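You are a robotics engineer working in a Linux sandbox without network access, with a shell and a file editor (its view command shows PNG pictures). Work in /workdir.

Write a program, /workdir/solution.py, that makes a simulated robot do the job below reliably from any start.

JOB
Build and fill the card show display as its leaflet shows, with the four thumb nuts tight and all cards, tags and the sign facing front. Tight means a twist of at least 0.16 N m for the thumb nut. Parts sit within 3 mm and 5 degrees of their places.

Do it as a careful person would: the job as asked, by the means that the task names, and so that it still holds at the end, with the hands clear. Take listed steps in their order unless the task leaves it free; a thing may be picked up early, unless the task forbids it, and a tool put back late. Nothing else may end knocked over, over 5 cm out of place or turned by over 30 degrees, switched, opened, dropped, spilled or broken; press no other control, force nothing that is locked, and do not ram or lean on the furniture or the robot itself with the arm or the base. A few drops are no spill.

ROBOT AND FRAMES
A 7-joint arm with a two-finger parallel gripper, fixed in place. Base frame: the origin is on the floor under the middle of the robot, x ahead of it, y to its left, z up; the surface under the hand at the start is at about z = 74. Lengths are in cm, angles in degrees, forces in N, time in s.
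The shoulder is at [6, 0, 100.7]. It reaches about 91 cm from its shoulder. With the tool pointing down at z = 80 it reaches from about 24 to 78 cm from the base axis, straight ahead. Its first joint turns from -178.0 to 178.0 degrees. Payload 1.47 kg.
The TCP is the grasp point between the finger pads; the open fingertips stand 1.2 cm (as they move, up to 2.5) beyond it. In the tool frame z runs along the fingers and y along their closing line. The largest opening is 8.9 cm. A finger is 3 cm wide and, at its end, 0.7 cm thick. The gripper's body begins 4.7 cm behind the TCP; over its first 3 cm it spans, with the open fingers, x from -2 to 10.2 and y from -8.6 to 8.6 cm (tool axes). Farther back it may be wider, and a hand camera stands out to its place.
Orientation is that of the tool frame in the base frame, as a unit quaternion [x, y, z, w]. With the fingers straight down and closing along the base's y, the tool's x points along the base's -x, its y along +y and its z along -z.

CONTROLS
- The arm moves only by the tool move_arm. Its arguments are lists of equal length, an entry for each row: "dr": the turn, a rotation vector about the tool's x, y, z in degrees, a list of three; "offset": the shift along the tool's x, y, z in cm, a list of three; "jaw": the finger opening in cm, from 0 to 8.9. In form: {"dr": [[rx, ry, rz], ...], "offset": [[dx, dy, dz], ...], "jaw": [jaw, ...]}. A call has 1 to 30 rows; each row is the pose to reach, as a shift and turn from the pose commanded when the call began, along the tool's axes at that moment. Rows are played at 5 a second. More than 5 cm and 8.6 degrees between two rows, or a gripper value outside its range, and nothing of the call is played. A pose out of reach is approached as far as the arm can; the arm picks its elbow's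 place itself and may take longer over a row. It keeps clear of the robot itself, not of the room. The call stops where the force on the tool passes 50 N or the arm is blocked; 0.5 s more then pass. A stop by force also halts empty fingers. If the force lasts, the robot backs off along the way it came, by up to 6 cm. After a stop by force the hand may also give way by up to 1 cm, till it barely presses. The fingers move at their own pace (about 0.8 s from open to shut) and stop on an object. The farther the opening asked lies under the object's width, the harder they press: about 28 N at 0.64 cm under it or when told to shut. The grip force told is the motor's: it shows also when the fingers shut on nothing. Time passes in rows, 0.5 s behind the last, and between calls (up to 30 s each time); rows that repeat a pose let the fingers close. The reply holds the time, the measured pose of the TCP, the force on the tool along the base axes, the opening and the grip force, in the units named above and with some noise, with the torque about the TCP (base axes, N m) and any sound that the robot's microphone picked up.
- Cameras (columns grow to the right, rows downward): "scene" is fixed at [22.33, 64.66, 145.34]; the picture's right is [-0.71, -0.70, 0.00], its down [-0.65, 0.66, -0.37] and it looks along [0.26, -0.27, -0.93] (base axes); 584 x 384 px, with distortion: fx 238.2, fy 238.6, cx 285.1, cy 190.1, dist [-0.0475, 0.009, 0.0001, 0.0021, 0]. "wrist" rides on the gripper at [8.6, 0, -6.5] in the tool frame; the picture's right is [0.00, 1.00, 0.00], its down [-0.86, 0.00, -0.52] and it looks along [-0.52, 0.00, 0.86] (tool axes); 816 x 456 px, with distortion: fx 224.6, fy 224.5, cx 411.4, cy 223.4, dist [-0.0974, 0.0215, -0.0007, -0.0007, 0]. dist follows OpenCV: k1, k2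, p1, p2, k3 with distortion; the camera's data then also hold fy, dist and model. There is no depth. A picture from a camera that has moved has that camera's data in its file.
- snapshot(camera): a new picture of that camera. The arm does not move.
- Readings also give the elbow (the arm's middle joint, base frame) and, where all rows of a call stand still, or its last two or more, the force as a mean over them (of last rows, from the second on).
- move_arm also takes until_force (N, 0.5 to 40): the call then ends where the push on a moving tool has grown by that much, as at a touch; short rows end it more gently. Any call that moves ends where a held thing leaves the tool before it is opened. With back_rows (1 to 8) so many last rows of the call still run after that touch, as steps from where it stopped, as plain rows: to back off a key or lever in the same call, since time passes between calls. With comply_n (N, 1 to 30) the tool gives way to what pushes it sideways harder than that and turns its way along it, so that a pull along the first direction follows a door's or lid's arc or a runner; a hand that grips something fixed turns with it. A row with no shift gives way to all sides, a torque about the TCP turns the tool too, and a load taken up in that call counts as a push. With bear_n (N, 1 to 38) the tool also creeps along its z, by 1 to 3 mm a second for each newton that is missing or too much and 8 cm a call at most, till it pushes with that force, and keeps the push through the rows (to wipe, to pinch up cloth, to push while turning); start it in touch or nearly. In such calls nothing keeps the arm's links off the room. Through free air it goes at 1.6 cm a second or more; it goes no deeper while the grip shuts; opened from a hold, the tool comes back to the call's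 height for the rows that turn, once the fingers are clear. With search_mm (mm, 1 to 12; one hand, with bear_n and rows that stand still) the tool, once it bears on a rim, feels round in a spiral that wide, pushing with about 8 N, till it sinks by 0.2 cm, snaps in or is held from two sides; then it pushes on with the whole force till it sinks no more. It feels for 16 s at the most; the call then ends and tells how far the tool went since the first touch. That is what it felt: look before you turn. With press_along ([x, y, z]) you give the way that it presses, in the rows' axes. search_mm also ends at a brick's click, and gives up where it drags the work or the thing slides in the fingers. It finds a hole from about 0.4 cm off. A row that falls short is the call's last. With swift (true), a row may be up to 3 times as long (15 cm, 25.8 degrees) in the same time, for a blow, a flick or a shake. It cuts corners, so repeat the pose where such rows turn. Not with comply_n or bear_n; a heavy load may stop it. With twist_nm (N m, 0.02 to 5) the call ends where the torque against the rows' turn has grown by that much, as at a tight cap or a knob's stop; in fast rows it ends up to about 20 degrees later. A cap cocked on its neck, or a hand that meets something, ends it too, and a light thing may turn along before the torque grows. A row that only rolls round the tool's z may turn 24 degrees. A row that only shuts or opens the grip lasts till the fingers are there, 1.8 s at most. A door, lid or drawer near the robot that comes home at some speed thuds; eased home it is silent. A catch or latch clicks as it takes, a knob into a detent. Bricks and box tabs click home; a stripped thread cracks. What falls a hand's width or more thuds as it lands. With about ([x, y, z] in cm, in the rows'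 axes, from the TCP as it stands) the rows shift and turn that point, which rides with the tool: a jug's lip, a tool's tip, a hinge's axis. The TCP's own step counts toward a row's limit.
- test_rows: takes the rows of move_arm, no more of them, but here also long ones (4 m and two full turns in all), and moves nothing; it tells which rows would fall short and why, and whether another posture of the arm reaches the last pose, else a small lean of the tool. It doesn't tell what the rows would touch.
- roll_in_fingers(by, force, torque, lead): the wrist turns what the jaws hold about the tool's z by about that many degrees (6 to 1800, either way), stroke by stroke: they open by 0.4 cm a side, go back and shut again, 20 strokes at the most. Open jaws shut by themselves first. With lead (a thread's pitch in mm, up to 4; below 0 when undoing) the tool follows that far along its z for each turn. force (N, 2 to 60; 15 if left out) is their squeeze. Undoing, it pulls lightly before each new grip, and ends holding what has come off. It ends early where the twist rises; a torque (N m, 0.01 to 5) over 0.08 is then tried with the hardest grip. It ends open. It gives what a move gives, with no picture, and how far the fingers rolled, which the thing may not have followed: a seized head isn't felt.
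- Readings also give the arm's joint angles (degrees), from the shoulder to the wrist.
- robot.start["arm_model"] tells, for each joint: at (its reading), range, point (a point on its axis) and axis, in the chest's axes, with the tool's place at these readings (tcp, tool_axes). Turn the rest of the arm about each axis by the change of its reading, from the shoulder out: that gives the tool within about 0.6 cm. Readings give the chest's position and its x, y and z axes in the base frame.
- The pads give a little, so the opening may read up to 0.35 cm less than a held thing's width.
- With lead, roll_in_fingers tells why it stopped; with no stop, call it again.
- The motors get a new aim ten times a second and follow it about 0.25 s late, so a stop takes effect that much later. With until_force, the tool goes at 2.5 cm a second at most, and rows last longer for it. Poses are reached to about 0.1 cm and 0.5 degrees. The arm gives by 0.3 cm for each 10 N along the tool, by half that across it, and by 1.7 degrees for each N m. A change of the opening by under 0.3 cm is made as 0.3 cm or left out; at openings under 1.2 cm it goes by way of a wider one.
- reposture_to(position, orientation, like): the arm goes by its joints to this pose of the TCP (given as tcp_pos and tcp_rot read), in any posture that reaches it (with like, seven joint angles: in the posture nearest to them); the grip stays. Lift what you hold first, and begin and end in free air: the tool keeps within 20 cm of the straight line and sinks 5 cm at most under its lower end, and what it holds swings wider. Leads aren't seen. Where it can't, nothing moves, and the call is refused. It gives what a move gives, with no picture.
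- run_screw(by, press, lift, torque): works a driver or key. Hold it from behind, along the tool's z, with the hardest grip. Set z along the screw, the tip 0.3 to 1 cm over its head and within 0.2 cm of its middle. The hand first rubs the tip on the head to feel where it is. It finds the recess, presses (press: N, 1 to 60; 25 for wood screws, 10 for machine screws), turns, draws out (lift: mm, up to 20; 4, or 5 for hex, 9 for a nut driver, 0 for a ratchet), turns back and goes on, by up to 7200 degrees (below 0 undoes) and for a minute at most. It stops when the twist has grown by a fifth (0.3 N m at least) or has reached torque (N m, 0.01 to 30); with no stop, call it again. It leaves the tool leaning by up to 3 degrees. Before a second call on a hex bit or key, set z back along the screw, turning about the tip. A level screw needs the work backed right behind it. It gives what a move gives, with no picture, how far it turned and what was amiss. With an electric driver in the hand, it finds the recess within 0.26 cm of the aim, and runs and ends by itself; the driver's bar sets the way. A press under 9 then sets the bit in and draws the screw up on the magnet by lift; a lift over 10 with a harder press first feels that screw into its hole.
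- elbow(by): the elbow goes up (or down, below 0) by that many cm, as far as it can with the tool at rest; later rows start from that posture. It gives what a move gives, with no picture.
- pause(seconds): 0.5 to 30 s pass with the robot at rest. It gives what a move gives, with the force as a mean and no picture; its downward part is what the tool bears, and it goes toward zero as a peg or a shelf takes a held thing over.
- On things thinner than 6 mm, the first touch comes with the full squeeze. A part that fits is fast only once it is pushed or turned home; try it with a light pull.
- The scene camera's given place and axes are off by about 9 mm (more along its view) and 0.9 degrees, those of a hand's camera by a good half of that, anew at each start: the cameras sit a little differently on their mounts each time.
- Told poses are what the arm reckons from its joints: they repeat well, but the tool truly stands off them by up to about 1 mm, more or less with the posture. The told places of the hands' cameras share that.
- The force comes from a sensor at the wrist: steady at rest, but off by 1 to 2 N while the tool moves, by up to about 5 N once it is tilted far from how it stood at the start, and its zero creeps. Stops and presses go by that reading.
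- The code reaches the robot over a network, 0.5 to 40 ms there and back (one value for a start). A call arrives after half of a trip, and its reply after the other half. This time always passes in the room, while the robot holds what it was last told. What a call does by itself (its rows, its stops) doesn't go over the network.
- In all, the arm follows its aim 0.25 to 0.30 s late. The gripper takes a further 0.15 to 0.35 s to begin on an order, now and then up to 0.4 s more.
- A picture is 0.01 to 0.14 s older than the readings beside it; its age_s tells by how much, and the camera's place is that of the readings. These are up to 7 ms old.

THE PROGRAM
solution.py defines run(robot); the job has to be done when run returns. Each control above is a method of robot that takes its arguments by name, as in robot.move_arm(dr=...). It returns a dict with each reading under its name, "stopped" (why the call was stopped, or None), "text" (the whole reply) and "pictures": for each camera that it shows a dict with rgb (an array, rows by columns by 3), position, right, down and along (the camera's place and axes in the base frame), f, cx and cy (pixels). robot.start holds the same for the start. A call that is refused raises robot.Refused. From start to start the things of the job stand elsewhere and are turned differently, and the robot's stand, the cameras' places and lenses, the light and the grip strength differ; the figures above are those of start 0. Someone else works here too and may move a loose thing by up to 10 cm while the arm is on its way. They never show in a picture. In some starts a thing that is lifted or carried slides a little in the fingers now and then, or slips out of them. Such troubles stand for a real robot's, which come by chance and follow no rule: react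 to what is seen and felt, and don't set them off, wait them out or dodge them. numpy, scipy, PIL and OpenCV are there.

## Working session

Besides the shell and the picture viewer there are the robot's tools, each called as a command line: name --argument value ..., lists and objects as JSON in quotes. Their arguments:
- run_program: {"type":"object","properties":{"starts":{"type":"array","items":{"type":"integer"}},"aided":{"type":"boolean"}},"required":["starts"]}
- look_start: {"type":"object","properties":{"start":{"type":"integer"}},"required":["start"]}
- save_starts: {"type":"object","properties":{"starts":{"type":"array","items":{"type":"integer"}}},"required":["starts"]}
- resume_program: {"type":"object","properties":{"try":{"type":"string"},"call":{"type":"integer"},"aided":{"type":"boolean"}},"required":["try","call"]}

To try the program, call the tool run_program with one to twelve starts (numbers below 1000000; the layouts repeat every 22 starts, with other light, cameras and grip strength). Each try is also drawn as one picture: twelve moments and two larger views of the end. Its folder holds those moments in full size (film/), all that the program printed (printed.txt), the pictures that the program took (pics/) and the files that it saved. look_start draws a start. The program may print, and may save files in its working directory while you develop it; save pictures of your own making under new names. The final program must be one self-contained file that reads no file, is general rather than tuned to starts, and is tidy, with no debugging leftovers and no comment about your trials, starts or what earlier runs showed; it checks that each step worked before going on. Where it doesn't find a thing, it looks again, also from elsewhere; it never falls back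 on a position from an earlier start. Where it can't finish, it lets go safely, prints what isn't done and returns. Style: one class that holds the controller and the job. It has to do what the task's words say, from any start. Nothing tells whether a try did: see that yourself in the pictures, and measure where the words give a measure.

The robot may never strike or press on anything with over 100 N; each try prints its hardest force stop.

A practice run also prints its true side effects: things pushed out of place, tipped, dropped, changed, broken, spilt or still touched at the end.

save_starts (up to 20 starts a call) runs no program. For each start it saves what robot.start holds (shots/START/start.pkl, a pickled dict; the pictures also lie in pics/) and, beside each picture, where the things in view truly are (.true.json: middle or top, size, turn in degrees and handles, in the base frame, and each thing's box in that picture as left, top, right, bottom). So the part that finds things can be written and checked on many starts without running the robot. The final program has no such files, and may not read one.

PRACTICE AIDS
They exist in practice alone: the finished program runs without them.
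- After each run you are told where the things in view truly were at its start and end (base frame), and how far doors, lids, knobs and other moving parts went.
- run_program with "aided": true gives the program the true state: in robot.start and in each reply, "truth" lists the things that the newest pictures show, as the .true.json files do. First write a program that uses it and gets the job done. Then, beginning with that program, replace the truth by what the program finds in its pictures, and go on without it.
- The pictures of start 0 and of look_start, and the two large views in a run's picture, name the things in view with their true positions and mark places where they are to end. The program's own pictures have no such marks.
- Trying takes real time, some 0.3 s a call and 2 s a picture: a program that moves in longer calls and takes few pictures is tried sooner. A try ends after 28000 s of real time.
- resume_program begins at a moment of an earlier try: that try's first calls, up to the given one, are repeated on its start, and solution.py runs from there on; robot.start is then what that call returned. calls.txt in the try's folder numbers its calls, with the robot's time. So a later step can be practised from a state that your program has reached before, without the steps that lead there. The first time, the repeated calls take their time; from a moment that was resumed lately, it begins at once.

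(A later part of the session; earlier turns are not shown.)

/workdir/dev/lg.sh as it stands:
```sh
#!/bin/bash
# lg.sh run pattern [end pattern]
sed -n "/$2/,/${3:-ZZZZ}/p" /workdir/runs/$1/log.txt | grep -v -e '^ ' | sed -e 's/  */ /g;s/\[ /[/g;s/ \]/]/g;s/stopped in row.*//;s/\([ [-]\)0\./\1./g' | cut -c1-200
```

```bash
cd /workdir; sed -n 1,250p src/60_hand.py
```

```text
    # ------------------------------------------------------------------ grasps

    def grasps(self, kind):
        """The usual ways to hold a part: the tool's pose in its frame, its width, the opening before."""
        _, thickness, height = SIZES[kind]
        tip, ways = self.fingertip(thickness), []
        if kind == "nut":
            ways = [(4.0 * abs(x), self.hand((0.0, 0.0, 0.25 + tip), heading) @ self.pose(x))
                    for heading in range(0, 360, 15) for x in (0.0, 0.7, -0.7)]
        for heading, sign in ((0.0, 1.0), (180.0, -1.0)) * (kind != "nut"):
            if kind == "side":
                ways += [(abs(lean) / 5.0, self.hand((2.7, 0.0, 5.9), heading, sign * lean) @ self.pose(z=1.5 - tip))
                         for lean in (0, 10, -10, 20, -20)]
            elif kind == "rail":
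                ways += [(abs(x) + 4.0 * (z > 1.0), self.hand((x, 0.0, z + tip), heading))
                         for x in (0.0, 1.5, -1.5, 3.0, -3.0) for z in (0.45, 1.4)]
            elif kind == "card":
                for lean in (0, 10, -10, 20, -20, 30, -30, 45, -45, 60, -60, 75, -75):
                    pads = self.hand((2.5 * np.sin(np.radians(lean)), 0.0, height - 1.6 - abs(lean) / 75.0),
                                     heading, sign * lean)
                    if sign * lean <= 10:
                        ways.append((abs(lean) / 6.0, pads @ self.pose(z=1.5 - tip)))
            else:
                for lean in (0, 10, -10, 20, -20, 30, -30):
                    low = GRIP_HEIGHT[kind] + 1.5 * abs(np.sin(np.radians(lean)))
                    ways.append((abs(lean) / 4.0, self.hand((0.0, 0.0, low), heading, sign * lean)
                                 @ self.pose(z=-tip)))
        spares = ((0.0, 2.8), (2.0, 1.6)) if kind == "card" else ((0.0, 1.6), (2.0, 0.8))
        return [SimpleNamespace(cost=cost + extra, pose=pose, width=thickness, opening=max(1.8, thickness + spare))
                for cost, pose in ways for extra, spare in spares]

    def strain(self, tool, part, opening, width=None):
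        """How awkward it is to take or leave a part at a tool pose; infinite if it can't be."""
        stretch = max(self.stretch(self.shifted(tool, 2.5 * Z)), self.stretch(tool @ self.pose(z=-4.0)))
        if stretch > ARM_SPAN - 0.3 or tool[2, 2] > -0.2 or abs(tool[2, 1]) > (0.9 if part.kind == "rail" else 0.7):
            return np.inf
        shut = self.clearance([tool], width or SIZES[part.kind][1], but=[part])[0]
        gaps = self.clearance([tool, self.shifted(tool, 0.9 * Z)], opening, but=[part])
        angles = self.posture(tool) if min(shut, gaps[0]) >= 0.1 else None
        if angles is None or angles[5] < 5.0 or abs(angles[4]) > 130.0:
            return np.inf
        roll = max(abs(angles[6]), abs(angles[6] + self.wrap(self.wrist_roll(tool) - angles[6])))
        if roll > 165.0 and self.lean(tool) > STEEP:
            return np.inf
        failed = sum(norm(self.between(other, tool) / np.repeat([15.0, 20.0], 3)) < 1.0 for other in self.unreached)
        return (6.0 * max(0.0, 1.0 - gaps[1]) + max(0.0, roll - 145.0) / 15.0 + roll / 200.0 + 30.0 * failed
                + max(0.0, angles[3] - 140.0) / 4.0 + max(0.0, 20.0 - angles[5]) / 2.0
                + 0.7 * max(0.0, stretch - ARM_SPAN + 3.0))

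    def seat_strain(self, tool, part):
        """The strain of leaving a part; a nut's strokes should swing the camera past the robot."""
        strain = self.strain(tool, part, self.release_opening(part))
        return strain + (abs(self.wrist_roll(tool) + 90.0) / 10.0 if part.kind == "nut" else 0.0)

    def best_grasp(self, part, seats, start=None):
        """The cost of the cheapest usual grasp that takes a part to one of seats, and that grasp."""
        start = part.pose if start is None else start
        best = np.inf, None
        for grasp in sorted(self.grasps(part.kind), key=lambda grasp: grasp.cost):
            cost = grasp.cost
            if cost < best[0]:
                cost += self.strain(start @ grasp.pose, part, grasp.opening)
            if cost < best[0] and seats:
                cost += min(self.seat_strain(seat @ grasp.pose, part) for seat in seats)
            if cost < best[0]:
                best = cost, grasp
        return best

    @staticmethod
    def release_opening(part):
        return max(1.8, SIZES[part.kind][1] + 1.0)

    # ------------------------------------------------------------------ seats

    def stud(self, side, level):
        x, z = STUDS[level == "upper"]
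        return self.carry(self.named[side + " side"].pose, np.array([x, 0.0, z]))

    def seat(self, step):
        """The pose in which a step's part ends, from where its carriers are now."""
        name, kind, carrier, x, y = step
        base = self.named[carrier].pose
        if kind == "side":
            return base @ self.pose(x, y, PLINTH_TOP - ENTRY[kind], 90.0)
        if kind == "rail":
            left, right = (self.stud(side, name.split()[0]) for side in ("left", "right"))
            return self.pose(*(left + right) / 2, np.degrees(np.arctan2(*(right - left)[1::-1])))
        if kind == "nut":
            level, side, _ = name.split()
            return self.pose(*self.stud(side, level) + SIZES["rail"][2] * Z)
        return base @ self.pose(x, y, PLINTH_TOP - ENTRY[kind])

    def twins(self, kind, pose):
        """The poses that are as good as this one."""
        count = {"rail": 2, "nut": 24}.get(kind, 1)
        return [pose @ self.pose(yaw=360.0 * i / count) for i in range(count)]

    # ------------------------------------------------------------------ taking and setting down

    def update(self, thing, views, rough=False):
        """Refits a standing thing, with all it carries; tells whether it is where it was."""
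        probe = self.probe(thing)
        support = self.refit(probe, views, rough)
        moved = self.between(thing.pose, probe.pose)
        self.log("  update", thing.name or thing.kind, support, self.support(probe, views, True), moved)
        if (support < (0.35 if thing.kind == "nut" else 0.5) or norm(moved[:2]) > 0.9
                or self.support(probe, views, crosswise=True) < 0.35):
            return False
        self.relocate(thing, probe.pose)
        return True

    def watch(self, view, slack=0.4):
        """Refits the held part in the fingers, where it may have swung, sunk or slid aside by slack."""
        tips = view.tool @ self.pose(z=self.fingertip(self.width) - 0.3)
        probe, kept = self.probe(self.held), self.probe(self.held)
        probe.pose = kept.pose = view.tool @ self.grip
        self.sweep(probe, [view], (slack, 0, 1.0, 0, 10.0, 0), (5, 1, 11, 1, 21, 1), tips, 1.5)
        support, least = (self.fit(one, [view], (slack / 4, 0.05, 0.2, 0.2, 1.0, 0.2), tips) for one in (probe, kept))
        if self.held.kind != "rail" and support < least + 0.15:
            probe, support = kept, least
        self.log("  watch", support, self.support(probe, [view], True), self.between(view.tool @ self.grip, probe.pose), self.chk())
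        if support > 0.5:
            self.grip = inv(view.tool) @ probe.pose

    def held_by_faces(self):
        return self.width == SIZES[self.held.kind][1]

    def station_of(self, thing):
        return thing if thing.carrier is None else self.station_of(thing.carrier)

    def behind(self, part, grasp):
        """How far a part reaches back from the TCP in a grasp."""
        return -self.carry(inv(grasp.pose), part.shape.edges[:, :3])[:, 2].min()

    def approach(self, part, grasp):
        """Brings the open hand over a part and makes sure of its place."""
        self.log("pick", part.name, grasp.pose[:3, 3], -(part.pose @ grasp.pose)[2, :3], grasp.width, grasp.opening)
        self.jaw = grasp.opening
        back = self.behind(part, grasp) + 5.5 + STUD_LENGTH * (part.kind == "side")
        self.travel(self.within_reach(part.pose @ grasp.pose @ self.pose(z=-back)))
        view = self.look()
        if part.carrier is None and not self.update(part, [view], rough=part.pose[2, 2] > 0.7):
            self.lost = part
            raise RuntimeError("it isn't where it was")
        if part.carrier is not None and not self.align(self.station_of(part), [view]):
            self.search(self.station_of(part))
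            raise RuntimeError("its tray isn't where it was")

    def feel_ground(self, goal, grasp):
        """The goal, at the height where the shut fingertips just clear what the part lies on."""
        if not self.slide(-1.2 * Z, 0.05, until_force=2.5):
            return goal
        growth = (self.fingertip(grasp.width) - self.fingertip(grasp.opening)) * -goal[2, 2]
        self.log("  ground", self.tool()[2, 3] + growth + 0.05 - goal[2, 3], *self.fm())
        return self.shifted(goal, (self.tool()[2, 3] + growth + 0.05 - goal[2, 3]) * Z)

    def pick(self, part, grasp):
        """Grips a part and lifts it; the opening tells whether the fingers have it."""
        self.approach(part, grasp)
        goal = part.pose @ grasp.pose
        under = self.clearance([self.shifted(goal, -0.15 * Z)], grasp.width, but=[part])[0]
        thin = part.carrier is None and under < 0.0
        self.travel(goal @ self.pose(z=-self.behind(part, grasp) - 3.3))
        missed = self.move(self.shifted(goal, 0.5 * thin * Z), 0.4, until_force=6.0)
        if not missed:
            goal = self.feel_ground(goal, grasp) if thin else goal
            self.home_in(goal)
            self.set_jaw(0.0)
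            self.log("  gripped", self.opening(), *self.fm(), self.between(goal, self.tool()), np.array(self.now["joint angles"]))
            missed = not 0.9 * grasp.width - 0.08 < self.opening() < grasp.width + 0.15
        if missed:
            self.set_jaw(grasp.opening)
            self.move(self.within_reach(self.aim @ self.pose(z=-4.0)), 1.0)
            self.lost = part
            raise RuntimeError("the fingers missed it")
        slip = self.between(self.tool(), goal) * [1.0, 0.0, 1.0, 0.0, 1.0, 0.0]
        self.held, self.grip, self.width, part.carrier = part, self.twists(slip) @ inv(grasp.pose), grasp.width, None
        self.draw_out(HOLDER_DEPTH.get(part.kind, 0.5) + 0.8)
        self.log("  lifted", self.opening(), *self.fm(), self.chk())

    def draw_out(self, height):
        """Lifts the held part straight up. Where it binds the hand gives way, and at last lets go."""
        top = self.aim[2, 3] + height
        for _ in range(4):
            if not self.slide((top - self.aim[2, 3]) * Z, 0.2, comply_n=2.0, until_force=4.0):
                return
            self.log("  binds", top - self.aim[2, 3], *self.fm())
            self.rows(np.zeros((5, 6)), comply_n=2.0)
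        self.drop_hold()
        raise RuntimeError("it is stuck")

    def drop_hold(self):
        """Lets the held part go where it is; how it comes to lie is then to be seen."""
        part, self.held.pose = self.held, self.tool() @ self.grip
        self.release(part, self.width)
        self.travel(self.vantage(self.carry(part.pose, self.weight_point(part)), 26.0))
        self.lost = part

    def above(self, seat, height, x=0.0, y=0.0):
        """The tool's pose that holds the part over a seat, x along it and y across it."""
        across = seat[:3, 1]
        return self.shifted(seat, x * np.cross(across, Z) + y * across + height * Z) @ inv(self.grip)

    def height_over(self, seat):
        return (self.tool() @ self.grip - seat)[2, 3]

    def hover(self, seat, carrier, entry):
        """Brings the held part over seat(), as seen from there; gives that seat."""
        part, station = self.held, self.station_of(carrier)
        twin = min(self.twins(part.kind, np.eye(4)),
                   key=lambda twin: self.seat_strain(seat() @ twin @ inv(self.grip), part))
        for _ in range(3):
            self.travel(self.within_reach(self.above(seat() @ twin, entry + 8.0)))
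            if self.align(station, [self.look()]):
                break
            self.search(station)
        else:
            raise RuntimeError(f"the {station.name} isn't where it is seen")
        self.travel(self.above(seat() @ twin, entry + (2.5 if part.kind in HOLDER_DEPTH else 1.8)))
        view = self.look()
        self.log("  held", self.chk())
        if part.kind == "rail" or not self.held_by_faces():
            self.watch(view)
        self.align(station, [view], 0.15)
        if carrier.kind == "rail":
            self.update(carrier, [view])
        return seat() @ twin

    @staticmethod
    def corners(part):
        length, _, height = SIZES[part.kind]
        return np.array([(x, 0.0, z) for x in (-length / 2, length / 2) for z in (0.0, height)])

    @staticmethod
    def weight_point(part):
        return np.array([0.8, 0.0, 2.9]) if part.kind == "side" else SIZES[part.kind][2] / 2 * Z

    def touch_rim(self, seat, rim, pitch, gap):
        """Touches down beside the slot with the held part pitched; gives its supposed pose then."""
        pose = seat @ self.pose(pitch=pitch)
        lowest = self.carry(pose, self.corners(self.held))[:, 2].min()
        if self.move(self.above(pose, rim + gap - lowest, y=RIM_ASIDE[self.held.kind]), 1.0, until_force=6.0):
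            raise RuntimeError("it met something")
        if not self.slide(-(gap + 0.8 + abs(pitch) / 5.0) * Z, 0.08, until_force=3.0):
            raise RuntimeError("the slot's rim isn't felt")
        touch = self.tool() @ self.grip
        self.slide((0.5 + abs(pitch) / 5.0) * Z, 0.5)
        return touch

    def feel_foot(self, seat, entry, gap, thorough):
```

```bash
cd /workdir; sed -n 250,490p src/60_hand.py
```

```text
    def feel_foot(self, seat, entry, gap, thorough):
        """Feels how far the held part has slid and swung in the fingers, by its foot's corners."""
        corners, pitches = self.corners(self.held), np.arange(-6.0, 6.1, 0.25)
        rim = self.carry(seat, corners)[:, 2].min() + entry
        weight = self.weight_point(self.held)
        swings = [self.pose(*weight, pitch=pitch) @ self.pose(*-weight) for pitch in pitches]
        for _ in range(5):
            touches, pitch = [self.touch_rim(seat, rim, 0.0, gap)], 0.0
            slid = self.carry(touches[0], corners)[:, 2].min() - rim
            self.log("  rim", slid, self.chk())
            if self.held.kind != "nut" and self.held_by_faces() and (thorough or slid > 0.12):
                touches += [self.touch_rim(seat, rim + slid, pitch, 0.7) for pitch in (6.0, -6.0)]
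                lowest = np.array([[self.carry(touch @ swing, corners)[:, 2].min() for touch in touches]
                                   for swing in swings])
                best = np.argmin(lowest.std(1) + 0.002 * np.abs(pitches))
                self.grip, slid, pitch = self.grip @ swings[best], lowest[best].mean() - rim, pitches[best]
                self.log("  swung", pitch, lowest[best] - rim)
            self.grip = inv(self.tool()) @ self.shifted(self.tool() @ self.grip, -slid * Z)
            self.log("  felt", self.chk())
            if abs(pitch) < 3.0:
                return
            gap, thorough = 1.0, True

    def tap_in(self, seat, entry, taps, home):
        """Taps the held part round its seat till it goes in, and pushes it down to home."""
        jams = 0
        for x, y in taps:
            self.home_in(self.above(seat, entry + 0.35, x, y))
            self.slide(-0.9 * Z, 0.05, until_force=4.5)
            self.log("  tap", np.array([x, y]), self.height_over(seat) - entry)
            if self.height_over(seat) < entry - 0.13:
                self.slide(-(self.height_over(seat) + 0.5) * Z, 0.1, until_force=6.5, comply_n=2.0)
                self.log("  home", self.between(seat, self.tool() @ self.grip), *self.fm())
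                if self.height_over(seat) < home:
                    return True
            depth = entry - self.height_over(seat)
            self.draw_out(max(0.3, depth + 0.35))
            jams += depth > 0.4
            if jams == 2 or depth < -0.2:
                break
        return False

    def slot_in(self, seat, entry, home=0.25):
        """Stands the held side, card, tag or sign in its slot, at least as low as home."""
        rounds = [TAPS[:9], TAPS[:25], TAPS[:25], TAPS] if self.held_by_faces() else [EDGE_TAPS]
        for attempt, taps in enumerate(rounds):
            self.feel_foot(seat, entry, 2.5, attempt > 0)
            if self.tap_in(seat, entry, taps, home):
                return
            self.draw_out(2.2)
        raise RuntimeError("it doesn't go into its slot")

    def set_rail(self, seat):
        """Taps the held rail round its studs till both are in its holes, and pushes it down.

        With one end on a stud's top it can swing in the fingers unfelt, so a picture has to tell.
        """
        entry = ENTRY["rail"]
        for x, y, yaw in RAIL_TAPS:
            self.home_in(self.above(seat @ self.pose(yaw=yaw), entry + 0.35, x, y), 0.07, 0.25)
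            self.slide(-0.9 * Z, 0.05, until_force=4.5)
            if self.height_over(seat) < entry - 0.13:
                self.slide((entry - 0.6 - self.height_over(seat)) * Z, 0.05, until_force=5.0)
                self.watch(self.look(), 0.04)
            depth, tilt = entry - self.height_over(seat), STUD_SPAN * abs((self.tool() @ self.grip)[2, 0])
            self.log("  tap", np.array([x, y, yaw]), depth, tilt, self.chk())
            if depth - tilt > 0.27:
                for force in (6.5, 15.0):
                    self.slide(-(self.height_over(seat) + 0.5) * Z, 0.1, until_force=force, comply_n=2.0)
                    self.log("  home", self.between(seat, self.tool() @ self.grip), *self.fm())
                    if self.height_over(seat) < HOME["rail"]:
                        return
                break
            self.draw_out(max(0.3, depth + tilt + 0.35))
            if depth < -0.2:
                break
        raise RuntimeError("it doesn't go onto its studs")

    def start_nut(self, seat):
        """Sets the held nut on the first turn of its stud."""
        self.feel_foot(seat, ENTRY["nut"], 1.5, False)
        if not self.tap_in(seat, ENTRY["nut"], TAPS[:9], HOME["nut"]):
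            self.home_in(self.above(seat, ENTRY["nut"] + 0.3))
            self.rows(np.zeros((3, 6)), bear_n=8.0, search_mm=4.0)
            self.log("  search", self.between(seat, self.tool() @ self.grip))
            if self.height_over(seat) > HOME["nut"]:
                raise RuntimeError("it doesn't go onto its stud")

    def tighten(self, nut):
        """Rolls a started nut down its stud, and makes sure that it takes the twist."""
        self.jaw = SIZES["nut"][1] + 1.2
        goal = min((self.hand(nut.pose[:3, 3] + (0.85 + self.fingertip(2.4)) * Z, heading)
                    for heading in range(0, 360, 15)), key=lambda tool: self.seat_strain(tool, nut))
        self.travel(self.shifted(goal, 3.5 * Z))
        if self.move(goal, 0.5, until_force=6.0):
            raise RuntimeError("the fingers met something")
        self.home_in(goal)
        for _ in range(6):
            reply = self.call("roll_in_fingers", by=1800.0, force=15.0, torque=NUT_TWIST, lead=1.0)
            self.log("  roll", reply["text"].split("]]")[-1].split("\n"), self.between(nut.pose, self.tool()))
            if reply["stopped"]:
                self.set_jaw(0.0)
                nut.loose = not self.move(self.aim @ self.pose(yaw=12.0), twist_nm=PROOF_TWIST)
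                self.log("  tight", not nut.loose, *self.fm())
                self.set_jaw(SIZES["nut"][1] + 1.0)
                if not nut.loose:
                    return self.release(nut, SIZES["nut"][1])
        raise RuntimeError("it doesn't get tight")

    def release(self, part, width):
        """Opens a little first, so that the fingers steady the part, and draws the hand back."""
        self.held = None
        if part.kind in HOLDER_DEPTH:
            self.set_jaw(width + 0.3)
            self.call("pause", seconds=0.5)
        self.set_jaw(np.clip(width + 1.0, 1.8, OPEN))
        self.move(self.within_reach(self.aim @ self.pose(z=-7.0 if part.kind == "side" else -4.0)), 1.0)

    # ------------------------------------------------------------------ standing parts steady

    @staticmethod
    def sway(part, lean, height):
        """How far back a flat part is at some height when it leans on its slot's rim."""
        return np.sign(lean) * PLAY / 2 + (height - ENTRY[part.kind]) * np.tan(np.radians(lean))

    def nudge(self, part, tool, lean):
        """The tool's pose, shifted across a flat part so that one finger pushes it to this lean."""
        _, thickness, height = SIZES[part.kind]
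        local, opening, way = inv(part.pose) @ tool, self.release_opening(part), np.sign(lean)
        pad = self.carry(local, np.array([
            (x, -way * np.sign(local[1, 1]) * opening / 2, self.fingertip(opening) - back)
            for x in (-1.4, 1.4) for back in np.linspace(0.1, 3.0, 30)]))
        pad = pad[pad[:, 2] < height]
        gaps = way * (self.sway(part, lean, pad[:, 2]) - pad[:, 1]) - thickness / 2
        return self.shifted(tool, way * gaps.min() * part.pose[:3, 1])

    def straddle(self, part):
        """A free tool pose with the fingertips on both sides of a flat part's top, or None."""
        opening, height = self.release_opening(part), SIZES[part.kind][2]
        options = []
        for heading, roll, tilt in itertools.product((0.0, 180.0), (0, 15, 25, 32, 40, -15, -25, -32, -40),
                                                     (0, 10, -10, 20, -20)):
            tips = self.pose(roll=roll) @ self.hand((0.0, 0.0, 0.0), heading, tilt)
            tips[2, 3] = height - 0.65 - opening / 2 * abs(tips[2, 1]) + 1.3 * abs(tips[2, 0])
            options.append((abs(roll) / 4.0 + abs(tilt) / 4.0,
                            part.pose @ tips @ self.pose(z=-self.fingertip(opening))))
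        best = np.inf, None
        for cost, tool in sorted(options, key=lambda option: option[0]):
            if cost < best[0]:
                cost += self.strain(tool, part, opening)
            if cost < best[0]:
                way = [self.nudge(part, tool, lean) for lean in self.leans(part)] + [tool @ self.pose(z=-3.0)]
                if self.clearance(way, opening, but=[part]).min() > 0.25:
                    best = cost, tool
        return best[1]

    @staticmethod
    def full_lean(part):
        return np.degrees(PLAY / ENTRY[part.kind])

    def leans(self, part):
        return -0.75 * self.full_lean(part), RESTING_LEAN[part.kind]

    def steady(self, part, tool, top, trim):
        """Leaves a flat part, whose top stands off by top, resting lightly on its slot's back rim.

        Bolt upright it only balances on its thin foot, and the least jolt would tip it as far as
        the slot lets it. A push to the front levers its foot to the back; then it is pushed back,
        farther by trim.
        """
        tool = (self.nudge(part, tool, 0.01) + self.nudge(part, tool, -0.01)) / 2
        start = self.shifted(tool, top * part.pose[:3, 1])
        self.jaw, self.disturbed = self.release_opening(part), True
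        self.travel(self.within_reach(start @ self.pose(z=-3.0)))
        if self.move(start, 0.5, until_force=4.0):
            raise RuntimeError("the fingers met something")
        for lean in self.leans(part):
            goal = self.shifted(self.nudge(part, tool, lean), (lean > 0.0) * trim * part.pose[:3, 1])
            self.move(goal, 0.15, until_force=4.0)
            self.log("  nudge", lean, self.between(goal, self.tool())[:3], self.chk(part))
        self.move(self.shifted(tool, self.sway(part, lean, SIZES[part.kind][2]) * part.pose[:3, 1]), 0.3)
        self.move(self.within_reach(self.aim @ self.pose(z=-4.0)), 1.0)

    def stance(self, part, views, least):
        """How far back the top of a part in its seat stands off, or None if it isn't seen there."""
        self.align(self.station_of(part), views, 0.3)
        pivot, found = part.pose @ self.pose(z=ENTRY[part.kind] / 2), []
        for lean in np.linspace(-1.0, 1.0, 13) if part.kind in FLAT else [0.0]:
            probe = self.probe(part)
            probe.pose = pivot @ self.pose(roll=lean * self.full_lean(part)) @ inv(pivot) @ part.pose
            if part.kind not in FLAT:
                self.sweep(probe, views, (0, 0, 0.3, 0, 0, 0), (1, 1, 5, 1, 1, 1))
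            support = self.fit(probe, views, (0.1, 0.05, 0.15, 0.1 + 0.9 * (part.kind in FLAT), 0.3, 0.5), pivot)
            found.append((support, self.between(part.pose, probe.pose @ self.pose(z=SIZES[part.kind][2]))[1]))
        support, top = max(found)
        self.log("  stance", part.name, support, top, self.chk(part))
        return top if support > least else None

    def over(self, part):
        """A free tool pose just above a part, with the camera in line with it, or None."""
        tools = [part.pose @ self.hand((0.0, 0.0, part.shape.boxes[:, 1, 2].max() + height), heading)
                 for heading in (0.0, 180.0) for height in (5.5, 7.5)]
        tools = [tool for tool in map(self.within_reach, tools)
                 if self.clearance([tool], self.jaw)[0] > 1.2 and self.stretch(tool) > ARM_FOLD]
        return min(tools, default=None, key=lambda tool: self.strain(tool, part, self.jaw) + tool[2, 3] / 2.0
                   + norm(self.between(self.aim, tool)[3:]) / 60.0)

    def examine(self, part, count=3):
        """The stance of a part in its seat. From above alone, a thin top's two edges look alike."""
        tool, views, top = self.over(part), [], None
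        if tool is not None:
            self.travel(tool)
            views.append(self.look())
        if views and part.kind not in ("side", "tag", "sign"):
            top = self.stance(part, views, 0.75)
        if top is None:
            views += self.sights(part, count - len(views))
            top = self.stance(part, views, 0.36 if part.kind == "side" else 0.5)
        if top is None:
            self.lost = self.named.pop(part.name)
            raise RuntimeError("it isn't seen in its place")
        return top

    def inspect(self, part):
        """Makes sure that a part sits in its seat, and sets it right; one that still leans stays loose."""
        top, trim = self.examine(part), 0.0
        if part.kind not in FLAT:
            return
        for lean in [GOOD_LEAN[part.kind]] * 4 + [LEAN_LIMIT[part.kind]] * 5:
            limit = self.sway(part, lean, SIZES[part.kind][2])
            tool = self.straddle(part) if part.loose or abs(top) > limit else None
            if tool is None:
                break
            self.steady(part, tool, top, trim)
            top, part.loose = self.examine(part), False
            trim = np.clip(trim - 0.04 * np.sign(top), -0.15, 0.15)
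        limit = self.sway(part, LEAN_LIMIT[part.kind], SIZES[part.kind][2])
        part.loose = abs(top) > limit and abs(self.examine(part, 5)) > limit
```

```bash
cd /workdir; cat dev/debug.py; cat dev/off.py; cat dev/lv.sh dev/cl.sh dev/sum.sh dev/r1.py
```

```text
import pickle, time, os, sys, traceback
class Dbg(DisplayBuilder):
    nview=0
    def log(s,*a):
        with open('log.txt','a') as f: print('[%.0f]'%s.now['clock'],*[np.array2string(x,precision=2,suppress_small=True,max_line_width=250) if isinstance(x,np.ndarray) else (round(float(x),3) if isinstance(x,(float,np.floating)) else x) for x in a],file=f)
    ncall=0
    def call(s,control,**a):
        try: r=super().call(control,**a)
        except RuntimeError as e:
            with open('rec.pkl','ab') as f: pickle.dump((control,a,str(e)),f)
            raise
        s.ncall+=1
        with open('rec.pkl','ab') as f:
            if s.ncall==1: pickle.dump(dict(s.robot.start),f)
            pickle.dump((control,a,dict(r,held=s.held and (s.held.kind,s.held.name,s.grip),jaw=s.jaw,mount_error=s.mount_error,table=s.table,world=s.snapshot_world() if control=='snapshot' else None)),f)
        with open('calls.log','a') as f:
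            print(s.ncall,control,sys._getframe(2).f_code.co_name,{k:(v if k not in('dr','offset','jaw') else (len(v),np.round(v[-1],2).tolist())) for k,v in a.items()},'|',' ; '.join(l for l in r['text'].split('\n') if not l.startswith(('chest','elbow','joints allow'))),file=f)
        return r
    def save(s,tag):
        d={k:v for k,v in s.__dict__.items() if k not in('robot','now','view')}
        pickle.dump(d,open('state_%s.pkl'%tag,'wb')); s.log('SAVED',tag,'call',s.ncall)
    @classmethod
    def resume(cls,robot,path):
        s=cls.__new__(cls); s.__dict__.update(pickle.load(open(path,'rb'))); s.robot=robot; s.now=robot.start; s.ncall=0; s.patch(); s.view=s.make_view(pickle.load(open('/workdir/'+path.split('/workdir/')[-1].rsplit('/',1)[0]+'/rec.pkl','rb'))['pictures']['wrist']); return s
    def patch(s):
        s.shapes=s.make_shapes()
        for t in s.things: t.shape=s.shapes[t.kind]; t.__dict__.setdefault('doubtful',False)
        for k,v in dict(dice=np.random.default_rng(1),width=0.0,detour=None,unreached=[],disturbed=False).items(): s.__dict__.setdefault(k,v)
    toss=None
    def pick(s,part,grasp):
        super().pick(part,grasp)
        if s.toss is None or s.detour is not None: return
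        (lift,*a),s.toss=s.toss,None
        s.slide(lift*Z,1.5); s.move(s.aim@s.twists(a))
        part.pose=s.tool()@s.grip; s.held=None; s.lost=part; s.jaw=s.width+1.5
        s.rows(np.array([[0,0,-1.5*i,0,0,0] for i in (0,0,0,1,2,3)],float))
        raise RuntimeError('TOSSED')
    T={}
    def do(s,step):
        tag=step[0].replace(' ','_'); first=not os.path.exists('state_%s.pkl'%tag)
        if first and STEPS.index(step) in s.T: s.toss=s.T[STEPS.index(step)]
        super().do(step)
        if first: s.save(tag)
    def explore(s): super().explore(); s.save('explored')
    def look_over(s): s.log('TILTS',s.tilts()); super().look_over(); s.log('END',s.tilts(),[t.name for t in s.things if t.loose])
    def put(s,rest):
        super().put(rest); s.nt+=1; s.save('put%d'%s.nt)
    def find_lost(s,step):
        super().find_lost(step); s.nt+=1; s.save('found%d'%s.nt)
    def true(s,word,near=None):
        L=[t for t in s.now.get('truth') or [] if word in t['name']]
        if not L: return None
        near=s.tool()[:3,3] if near is None else near
        return min(L,key=lambda t:norm(np.array(t['centre'])-near))
    WORD={'side':'stepped','rail':'rail','nut':'nut','card':'card slab','tag':'tag','sign':'sign'}
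    def chk(s,part=None):
        pose=s.tool()@s.grip if part is None else part.pose; part=part or s.held
        c=s.carry(pose,np.array([0,0,part.shape.boxes[:,1,2].max()/2])); t=s.true(s.WORD[part.kind],c)
        if not t: return 'T:-'
        d=(np.array(t['centre'])-[0,0,TABLE-s.table]-c)@pose[:3,:3]
        return 'T:%.1f %.1f %.1f tilt %d%s'%(*d,t['tilt'],' !!' if norm(d)>.4 or t['tilt']>2 else '')
    def snapshot_world(s):
        ix=lambda c: None if c is None else [i for i,t in enumerate(s.things) if t is c][0]
        return [(t.kind,t.name,t.pose,ix(t.carrier),t is s.held,t is s.lost) for t in s.things]
    nt=0
    def trouble(s):
        s.nt+=1; s.save('retry%d'%s.nt); return [(t['name'],t['centre'],t['yaw'],t['tilt']) for t in s.now.get('truth') or [] if t['tilt']>8 and 'rail' not in t['name']]
    def fm(s): return np.array(s.now.get('mean force',s.now['wrist_force'])),np.array(s.now['moment'])
    def tilts(s):
        T={}
        for c in ('scene','wrist'):
            for t in s.robot.snapshot(camera=c).get('truth') or []: T[t['name'][:3]]=t['tilt']
            s.ncall+=1
            with open('rec.pkl','ab') as f: pickle.dump(('x',{},'-'),f)
            with open('calls.log','a') as f: print(s.ncall,'tilts',file=f)
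        return ' '.join('%s%d'%kv for kv in T.items() if kv[1])
import sys,pickle,json,time; sys.path.insert(0,'/workdir/dev')
import os; os.system('cat /workdir/src/*.py > /tmp/m$$; mv /tmp/m$$ /workdir/dev/main.py')
from main import *
np.set_printoptions(precision=2,suppress=True,linewidth=200)
class Fake:
    class Refused(Exception): pass
    def __init__(s,st): s.start=st
MOUNT=np.eye(4); MOUNT[:3,:3]=np.array([[0,1,0],[-.856,0,-.517],[-.517,0,.856]]).T; MOUNT[:3,3]=[8.625,0,-6.455]
def mk(s): return DisplayBuilder(Fake(pickle.load(open(f'/workdir/shots/{s%22}/start.pkl','rb'))))
def vw(b,path):
    v=b.make_view(pickle.load(open(path,'rb'))['pictures']['wrist']); v.tool=v.told@inv(MOUNT); return v
def truth(s):
    th={}
    for c in ('scene','wrist'):
        for t in json.load(open(f'/workdir/shots/{s%22}/pics/000_{c}.true.json'))['things']: th[(t['name'],tuple(t['centre']))]=t
    return list(th.values())
def draw(b,view,things,size=(800,450),crop=None):
    U=[];G=[]
    for t in things:
        P,uv,n,br=b.seen_edges(t,view)
        if len(P):
            o,c=b.nearest_edges(view,uv,n,br,1.5); U.append(uv); G.append((abs(o)<.8)&(c>view.faint))
    U=np.vstack(U+[np.zeros((0,2))]);G=np.hstack(G+[[]])
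    lo,hi=(np.maximum(U.min(0)-12,0),np.minimum(U.max(0)+12,[816,456])) if len(U) and crop is None else (np.array([0,0]),np.array([816,456])) if crop in (None,'all') else (np.array(crop[:2]),np.array(crop[2:]))
    k=min(size[0]/(hi[0]-lo[0]),size[1]/(hi[1]-lo[1]))
    im=cv2.warpAffine(np.clip(view.image[...,::-1],0,255).astype(np.uint8),np.array([[k,0,-k*lo[0]],[0,k,-k*lo[1]]],float),size,flags=cv2.INTER_CUBIC)
    for a,g in zip(U,G): cv2.circle(im,tuple(np.round((a-lo)*k).astype(int)),1,(0,255,0) if g else (0,0,255),-1)
    return im
def sheet(ims,cols=2,name='a'):
    ims=list(ims)
    while len(ims)%cols: ims.append(ims[0]*0)
    cv2.imwrite(f'/workdir/view/{name}.png',np.vstack([np.hstack(ims[i:i+cols]) for i in range(0,len(ims),cols)]))

DisplayBuilder.log=lambda s,*a: print(*[np.round(x,2) if isinstance(x,(np.ndarray,float)) else x for x in a])
def records(run):
    R=[]
    with open(f'/workdir/runs/{run}/rec.pkl','rb') as f:
        while True:
            try: R.append(pickle.load(f))
            except EOFError: return R
def load(run):
    """builder and views (by call number)"""
    R=records(run); b=DisplayBuilder(Fake(R[0])); V={}
    for i,(c,a,r) in enumerate(R[1:],1):
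        if isinstance(r,str): continue
        if 'tcp_pos' in r: b.now=r
        if c=='snapshot' and 'wrist' in r['pictures']: V[i]=b.make_view(r['pictures']['wrist']); V[i].truth=r.get('truth')
    return b,V
def raw(v,size=(800,447)): return cv2.resize(np.clip(v.image[...,::-1],0,255).astype(np.uint8),size)
def tr(run,name,lo=0,hi=9999):
    last=None
    for i,x in enumerate(records(run)[1:],1):
        r=x[2]
        if lo<=i<=hi and not isinstance(r,str) and r.get('truth'):
            t=[(t['centre'],t['yaw'],t['tilt']) for t in r['truth'] if name in t['name']]
            if t!=last: print(i,x[0],r.get('clock'),r.get('tcp_pos'),t)
            last=t
def state(run,tag):
    import re
    n=int(re.search(r'SAVED %s call (\d+)'%tag,open(f'/workdir/runs/{run}/log.txt').read()).group(1))
    b=DisplayBuilder.__new__(DisplayBuilder); b.__dict__.update(pickle.load(open(f'/workdir/runs/{run}/state_{tag}.pkl','rb')))
    with open(f'/workdir/runs/{run}/rec.pkl','rb') as f:
        for i in range(n+1):
            r=pickle.load(f)
            if i and not isinstance(r[2],str) and 'tcp_pos' in r[2]: b.now=r[2]
    for t in b.things: t.__dict__.setdefault('doubtful',False)
    b.view=b.make_view(pickle.load(open(f'/workdir/runs/{run}/rec.pkl','rb'))['pictures']['wrist'])
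    b.robot=Fake(None); b.chk=lambda *a:''; return b
def setworld(b,r):
    W=r['world']; b.things=[b.new_thing(w[0],w[2],w[1]) for w in W]; b.named={t.name:t for t in b.things if t.name}; b.held=b.lost=None
    for t,w in zip(b.things,W):
        t.carrier=None if w[3] is None else b.things[w[3]]
        if w[4]: b.held=t; b.grip=r['held'][2]
        if w[5]: b.lost=t
    b.mount_error=r['mount_error']; b.table=r['table']
def snaps(run):
    R=records(run); b=DisplayBuilder(Fake(R[0])); b.chk=lambda *a:''
    for i,(c,a,r) in enumerate(R[1:],1):
        if isinstance(r,str): continue
        if 'tcp_pos' in r: b.now=r
        if c=='snapshot':
            setworld(b,r); v=b.make_view(r['pictures']['wrist']); v.truth=r.get('truth'); v.n=i; v.r=r; yield b,v
#!/bin/bash
# lv.sh run [pattern] : short log
/workdir/dev/lg.sh $1 "${2:-STEP}" "$3" | grep -v -e align -e SAVED -e ' held ' -e nudge -e ' felt ' -e ' update ' -e '^$' | sed -e 's/^\[\([0-9]*\)\]/\1/' -e 's/\(gripped [^ ]*\) \[[^]]*\] \[[^]]*\] \[[^]]*\]/\1/' -e 's/\(lifted [^ ]*\) \[[^]]*\] \[[^]]*\]/\1/' -e 's/\(home \[[^]]*\]\).*/\1/' | cut -c1-${W:-150}
#!/bin/bash
# cl.sh run from to
sed -n "$2,$3p" /workdir/runs/$1/calls.log | grep -v -e ' pause ' -e ' snapshot ' | sed -e 's/tcp_rot[^;]*;//' -e 's/joint angles[^;]*//' -e "s/'offset'/o/;s/'dr'/r/;s/'jaw'/j/;s/move_arm //;s/wrist_force/F/;s/moment/M/;s/gripper_width/w/;s/finger_force/ff/;s/tcp_pos/p/;s/clock/t/" | cut -c1-${4:-420}
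#!/bin/bash
# sum.sh prefix : the troubles of each run
cd /workdir; for d in runs/$1*; do echo "== ${d#runs/} taps: $(awk '/STEP/{if(n)printf "%d ",n; n=0} / tap /{n++} END{print n}' $d/log.txt)"; grep -e STEP -e RETRY -e FAIL -e SEARCH -e fallen -e squared -e ' search ' -e END -e TILTS -e Error $d/log.txt | awk '/STEP/{s=$0; sub(/.*STEP /,"",s); next} {print s": "$0}' | sed -e 's/Traceback.*//;s/  */ /g;s/\[ /[/g;s/ \]/]/g;s/\([ [-]\)0\./\1./g' | cut -c1-170 | head -${2:-12}; done
def run(robot):
    b=Dbg(robot)
    try: b.run()
    except Exception: b.log('FAIL',traceback.format_exc()); print(traceback.format_exc()[-100:])
```

```bash
cd /workdir; W=220 dev/lv.sh 042_start159 "STEP purple" | head -70; grep SAVED runs/042_start159/log.txt | tail -22
```

```text
2534 STEP purple card
2534 pick purple card [.6 . 12.82] [-.18 . .98] .6 3.4
2549 gripped .64 [66.3 49.6 29.3 66.2 -15.9 62.3 -43.7]
2552 lifted .64 T:0.1 -.0 -2.3 tilt 0 !!
2557 RETRY it slipped out of the fingers [('purple card slab', [33.6, 45.9, 78.0], -133.0, 90)]
2558 LOST purple card [26.4 50.79 81.83]
2577 likeliest .76/0.44/5 .75/0.43/4 .72/0.41/3 .72/0.39/5 .71/0.41/4
2596 likeliest .61/0.38/19 .59/0.36/20 .58/0.36/11 .55/0.32/9 .54/0.31/8
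2625 likeliest .62/0.44/9 .61/0.42/8 .60/0.38/10 .59/0.39/9 .59/0.38/17
2653 likeliest .99/0.55/1 .91/0.48/7 .90/0.46/12 .90/0.51/3 .89/0.46/1
2653 print False [-.31 .16 .11 .09]
2653 found .545 1 T:1.1 -.1 -.8 tilt 90 !!
2662 pick purple card [-.6 . 12.82] [.15 -.01 .99] .6 2.2
2669 RETRY it isn't where it was [('purple card slab', [33.6, 45.9, 78.0], -43.0, 90)]
2671 LOST purple card [32.81 46.86 81.83]
2690 likeliest .74/0.43/3 .69/0.38/5 .66/0.38/14 .65/0.37/47 .64/0.36/12
2715 likeliest .81/0.46/4 .77/0.43/4 .75/0.44/0 .72/0.37/10 .72/0.39/5
2743 likeliest .66/0.43/14 .62/0.40/15 .60/0.38/14 .58/0.35/20 .58/0.34/18
2771 likeliest .92/0.46/5 .88/0.43/1 .87/0.43/2 .83/0.42/1 .83/0.47/177
2771 RETRY it can't be found [('purple card slab', [33.6, 45.9, 78.0], -43.0, 90)]
2778 LOST purple card [32.81 46.86 81.83]
2797 likeliest .78/0.46/5 .74/0.40/2 .69/0.38/10 .68/0.37/5 .67/0.33/20
2816 likeliest .64/0.43/1 .62/0.38/5 .62/0.43/178 .61/0.37/4 .61/0.36/6
2845 likeliest .64/0.42/15 .63/0.47/160 .62/0.42/15 .61/0.41/14 .61/0.40/13
2873 likeliest .93/0.52/0 .92/0.47/5 .89/0.48/5 .89/0.48/2 .89/0.44/5
2873 print False [-.23 .14 .12 .14]
2873 found .52 0 T:2.8 -.1 -3.1 tilt 90 !!
2882 pick purple card [-. . 12.97] [-. .01 1.] .6 3.4
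2894 gripped .0 [62.4 19.9 -.8 107.1 1. 53.2 -75.9]
2897 RETRY the fingers missed it [('purple card slab', [33.6, 45.9, 78.0], -43.0, 90)]
2899 LOST purple card [31.54 47.96 81.83]
2918 likeliest .77/0.48/0 .74/0.43/2 .70/0.38/39 .69/0.36/17 .66/0.35/16
2940 likeliest .86/0.50/13 .86/0.50/12 .83/0.49/9 .83/0.48/9 .83/0.46/10
2969 likeliest .59/0.37/15 .57/0.36/14 .56/0.38/18 .55/0.33/19 .55/0.34/18
2997 likeliest .91/0.50/1 .90/0.47/2 .88/0.48/1 .84/0.40/30 .83/0.44/5
2997 RETRY it can't be found [('purple card slab', [33.6, 45.9, 78.0], -43.0, 90)]
3004 LOST purple card [31.54 47.96 81.83]
3022 likeliest .74/0.44/0 .74/0.44/0 .71/0.40/3 .69/0.37/17 .68/0.35/16
3046 likeliest .85/0.49/12 .84/0.48/9 .84/0.46/13 .83/0.47/9 .83/0.48/11
3075 likeliest .61/0.41/17 .60/0.37/14 .59/0.36/15 .59/0.38/14 .58/0.36/15
3100 likeliest .76/0.46/7 .74/0.42/4 .74/0.41/23 .71/0.37/2 .70/0.38/22
3100 RETRY it can't be found [('purple card slab', [33.6, 45.9, 78.0], -43.0, 90)]
3107 LOST purple card [31.54 47.96 81.83]
3126 likeliest .77/0.47/0 .74/0.44/0 .74/0.43/1 .74/0.41/3 .70/0.38/15
3152 likeliest .84/0.41/30 .83/0.41/32 .82/0.43/12 .82/0.42/10 .82/0.42/11
3182 likeliest .59/0.39/13 .59/0.37/18 .58/0.39/15 .58/0.37/15 .58/0.36/34
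3211 likeliest 1.08/0.61/5 1.06/0.58/6 .99/0.51/26 .98/0.52/5 .97/0.52/0
3211 print False [-.29 .15 .12 .1]
3211 found .605 5 T:1.2 -.0 -.5 tilt 90 !!
3220 pick purple card [-. . 12.97] [-.1 .01 .99] .6 2.2
3232 gripped .0 [59.7 20.6 -2.3 111. 8.7 48.3 -84.7]
3235 RETRY the fingers missed it [('purple card slab', [33.6, 45.9, 78.0], -43.0, 90)]
3237 LOST purple card [32.26 47.12 81.83]
3256 likeliest .72/0.42/5 .72/0.41/5 .71/0.41/2 .70/0.41/9 .69/0.40/42
3275 likeliest .74/0.50/1 .66/0.48/178 .65/0.43/6 .61/0.38/4 .57/0.40/174
3304 likeliest .63/0.43/19 .60/0.40/14 .59/0.38/14 .58/0.37/14 .58/0.40/19
3334 likeliest 1.35/0.70/3 1.35/0.69/5 1.35/0.69/2 1.31/0.64/15 1.28/0.65/7
3334 print False [-.31 .02 .02 .04]
3334 found .704 3 T:-.2 .1 -.7 tilt 90 !!
3334 pick purple card [-. . 12.97] [-.06 .04 1.] .6 2.2
3347 gripped .0 [34.9 23.4 24.5 108.8 -7.4 51.5 -74.]
3350 RETRY the fingers missed it [('purple card slab', [33.6, 45.9, 78.0], -43.0, 90)]
3352 LOST purple card [33.19 45.78 81.83]
3372 likeliest .66/0.34/14 .65/0.40/4 .65/0.39/10 .65/0.40/8 .63/0.35/8
3399 likeliest .69/0.39/10 .65/0.34/4 .63/0.33/7 .62/0.32/5 .62/0.34/4
3428 likeliest .72/0.50/20 .67/0.46/20 .64/0.44/15 .64/0.43/15 .63/0.42/15
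3461 likeliest .85/0.47/27 .81/0.44/35 .80/0.43/25 .80/0.43/7 .78/0.41/24
3461 RETRY it can't be found [('purple card slab', [33.6, 45.9, 78.0], -43.0, 90)]
3468 LOST purple card [33.19 45.78 81.83]
3489 likeliest .72/0.44/4 .69/0.41/4 .60/0.32/23 .59/0.33/9 .59/0.33/10
[2083] SAVED blue_card call 828
[2151] SAVED red_card call 865
[2227] SAVED green_card call 906
[2300] SAVED put9 call 938
[2343] SAVED found10 call 958
[2429] SAVED yellow_card call 999
[2534] SAVED orange_card call 1055
[2557] SAVED retry11 call 1064
[2653] SAVED found12 call 1107
[2669] SAVED retry13 call 1112
[2771] SAVED retry14 call 1156
[2873] SAVED found15 call 1199
[2897] SAVED retry16 call 1210
[2997] SAVED retry17 call 1254
[3100] SAVED retry18 call 1298
[3211] SAVED found19 call 1343
[3235] SAVED retry20 call 1353
[3334] SAVED found21 call 1397
[3350] SAVED retry22 call 1405
[3461] SAVED retry23 call 1450
[3572] SAVED found24 call 1494
[3598] SAVED retry25 call 1504
```

```bash
cd /workdir; awk -F'[][]' '$2>=700 && $2<=800' runs/042_start159/log.txt | grep -v align | cut -c1-230; echo ......;  awk -F'[][]' '$2>=1170 && $2<=1380' runs/042_start159/log.txt | grep -v align | cut -c1-230
```

```text
[700] loose nut [0.89 0.87 0.87 0.86 0.85 0.71 0.36 0.33]
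[700]   likeliest 1.51/0.87/0 1.50/0.86/1 1.50/0.85/1 1.50/0.85/2 1.13/0.53/44
[724]   likeliest 1.64/0.86/0 1.64/0.86/0 1.64/0.86/0 1.63/0.85/1 1.62/0.83/0
[724]   found 0.86 0 T:-11.5 7.6 0.8 tilt 0 !!
[724] SAVED found2 call 328
[724] pick None [0.   0.   2.74] [-0. -0.  1.] 2.5 4.1
[734]   update nut 0.857 0.789 [-0.06 -0.04 -0.01  0.   -0.01 -0.  ]
[740]   gripped 0.0 [1.46 1.1  0.31] [-0.15  0.21  0.01] [-0.02 -0.05  0.03  0.02  0.1   0.06] [ 19.8  34.8   8.  102.   -6.7  43.6  46.4]
[744] SAVED retry3 call 337
[744] RETRY the fingers missed it []
[746] LOST nut [57.47 26.01 75.78]
[761] loose nut [0.88 0.84 0.77 0.57 0.57 0.41 0.28 0.  ]
[761]   likeliest 1.71/0.86/0 1.71/0.86/0 1.70/0.85/0 1.69/0.84/1 1.35/0.61/177
[782]   likeliest 1.68/0.81/0 1.67/0.81/0 1.67/0.81/0 1.66/0.79/0 1.65/0.79/0
[782]   found 0.812 0 T:2.5 -7.9 -0.1 tilt 0 !!
[782] SAVED found4 call 356
[782] pick None [0.   0.   2.74] [-0.  0.  1.] 2.5 4.1
[795]   update nut 0.758 0.73 [-0.01  0.03 -0.01  0.   -0.    0.  ]
[800]   gripped 2.5 [1.62 1.05 0.45] [-0.13  0.27  0.02] [ 0.05 -0.03  0.    0.08 -0.14 -0.45] [ -2.   12.6  19.3 138.5  -8.2  29.8  53.6]
......
[1222]   roll ['', 'fingers rolled: 900.0', 'strokes: 6'] [   0.04    0.04    2.91  132.31 -122.05   -0.54]
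[1246]   roll ['', 'fingers rolled: 122.0', 'strokes: 3', 'stopped: the twist at the wrist rose to the torque asked for'] [   0.02    0.01    2.87 -178.4   -22.12    0.36]
[1248]   tight True [1.  0.1 1.3] [-0.05  0.22 -0.26]
[1255]   stance upper left nut 0.898 0.035 T:16.5 -20.6 -4.0 tilt 0 !!
[1255] SAVED upper_left_nut call 460
[1255] STEP upper right nut
[1255]   plan 184 70:5.5+19 w2.5 l-14 53:0.6+19 w2.5 l-14 0.009
[1255] pick None [ 0.   -1.65  3.46] [ 0.26 -0.01  0.97] 2.5 3.4
[1268]   update nut 0.892 0.882 [-0.01  0.04  0.01 -0.   -0.   -0.  ]
[1272]   gripped 0.0 [ 2.07 -0.63  4.45] [-0.11  0.25  0.1 ] [ 0.15 -0.2  -0.42  0.24  0.19  0.24] [ 21.8  21.3   6.  123.6  19.3  40.   63.4]
[1275] SAVED retry5 call 468
[1275] RETRY the fingers missed it []
[1277] LOST nut [44.93 26.89 75.78]
[1292] loose nut [0.84 0.39 0.39 0.25 0.17 0.12 0.   0.  ]
[1292]   likeliest 1.49/0.85/1 1.48/0.85/1 1.47/0.84/0 1.47/0.84/0 1.47/0.83/0
[1316]   likeliest 1.62/0.83/0 1.62/0.83/0 1.62/0.82/0 1.61/0.81/0 1.60/0.81/0
[1316]   found 0.831 0 T:1.0 3.8 6.5 tilt 0 !!
[1316] SAVED found6 call 488
[1316]   plan 182 67:2.2+19 w2.5 l-15 50:0.8+19 w2.5 l-14 0.008
[1316] pick None [0.   1.65 3.46] [ 0.27 -0.01  0.96] 2.5 3.4
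[1332]   update nut 0.875 0.818 [ 0.   -0.03 -0.    0.01  0.   -0.  ]
[1336]   gripped 2.3 [1.73 0.27 1.28] [-0.06  0.21  0.08] [ 0.   -0.03  0.   -0.15 -0.02 -0.09] [ 21.4  24.1   6.7 119.4  16.   45.1  53.6]
[1339]   lifted 2.3 [1.7 0.1 0.8] [-0.03  0.19  0.07] T:2.0 -3.4 5.1 tilt 0 !!
[1343] SAVED retry7 call 496
[1343] RETRY it slipped out of the fingers []
[1344] LOST nut [58.44 21.09 75.78]
[1362] loose nut [0.86 0.43 0.4  0.38 0.2  0.16 0.13 0.06]
[1362]   likeliest 1.69/0.86/0 1.69/0.86/0 1.68/0.85/0 1.67/0.85/0 1.26/0.55/177
```

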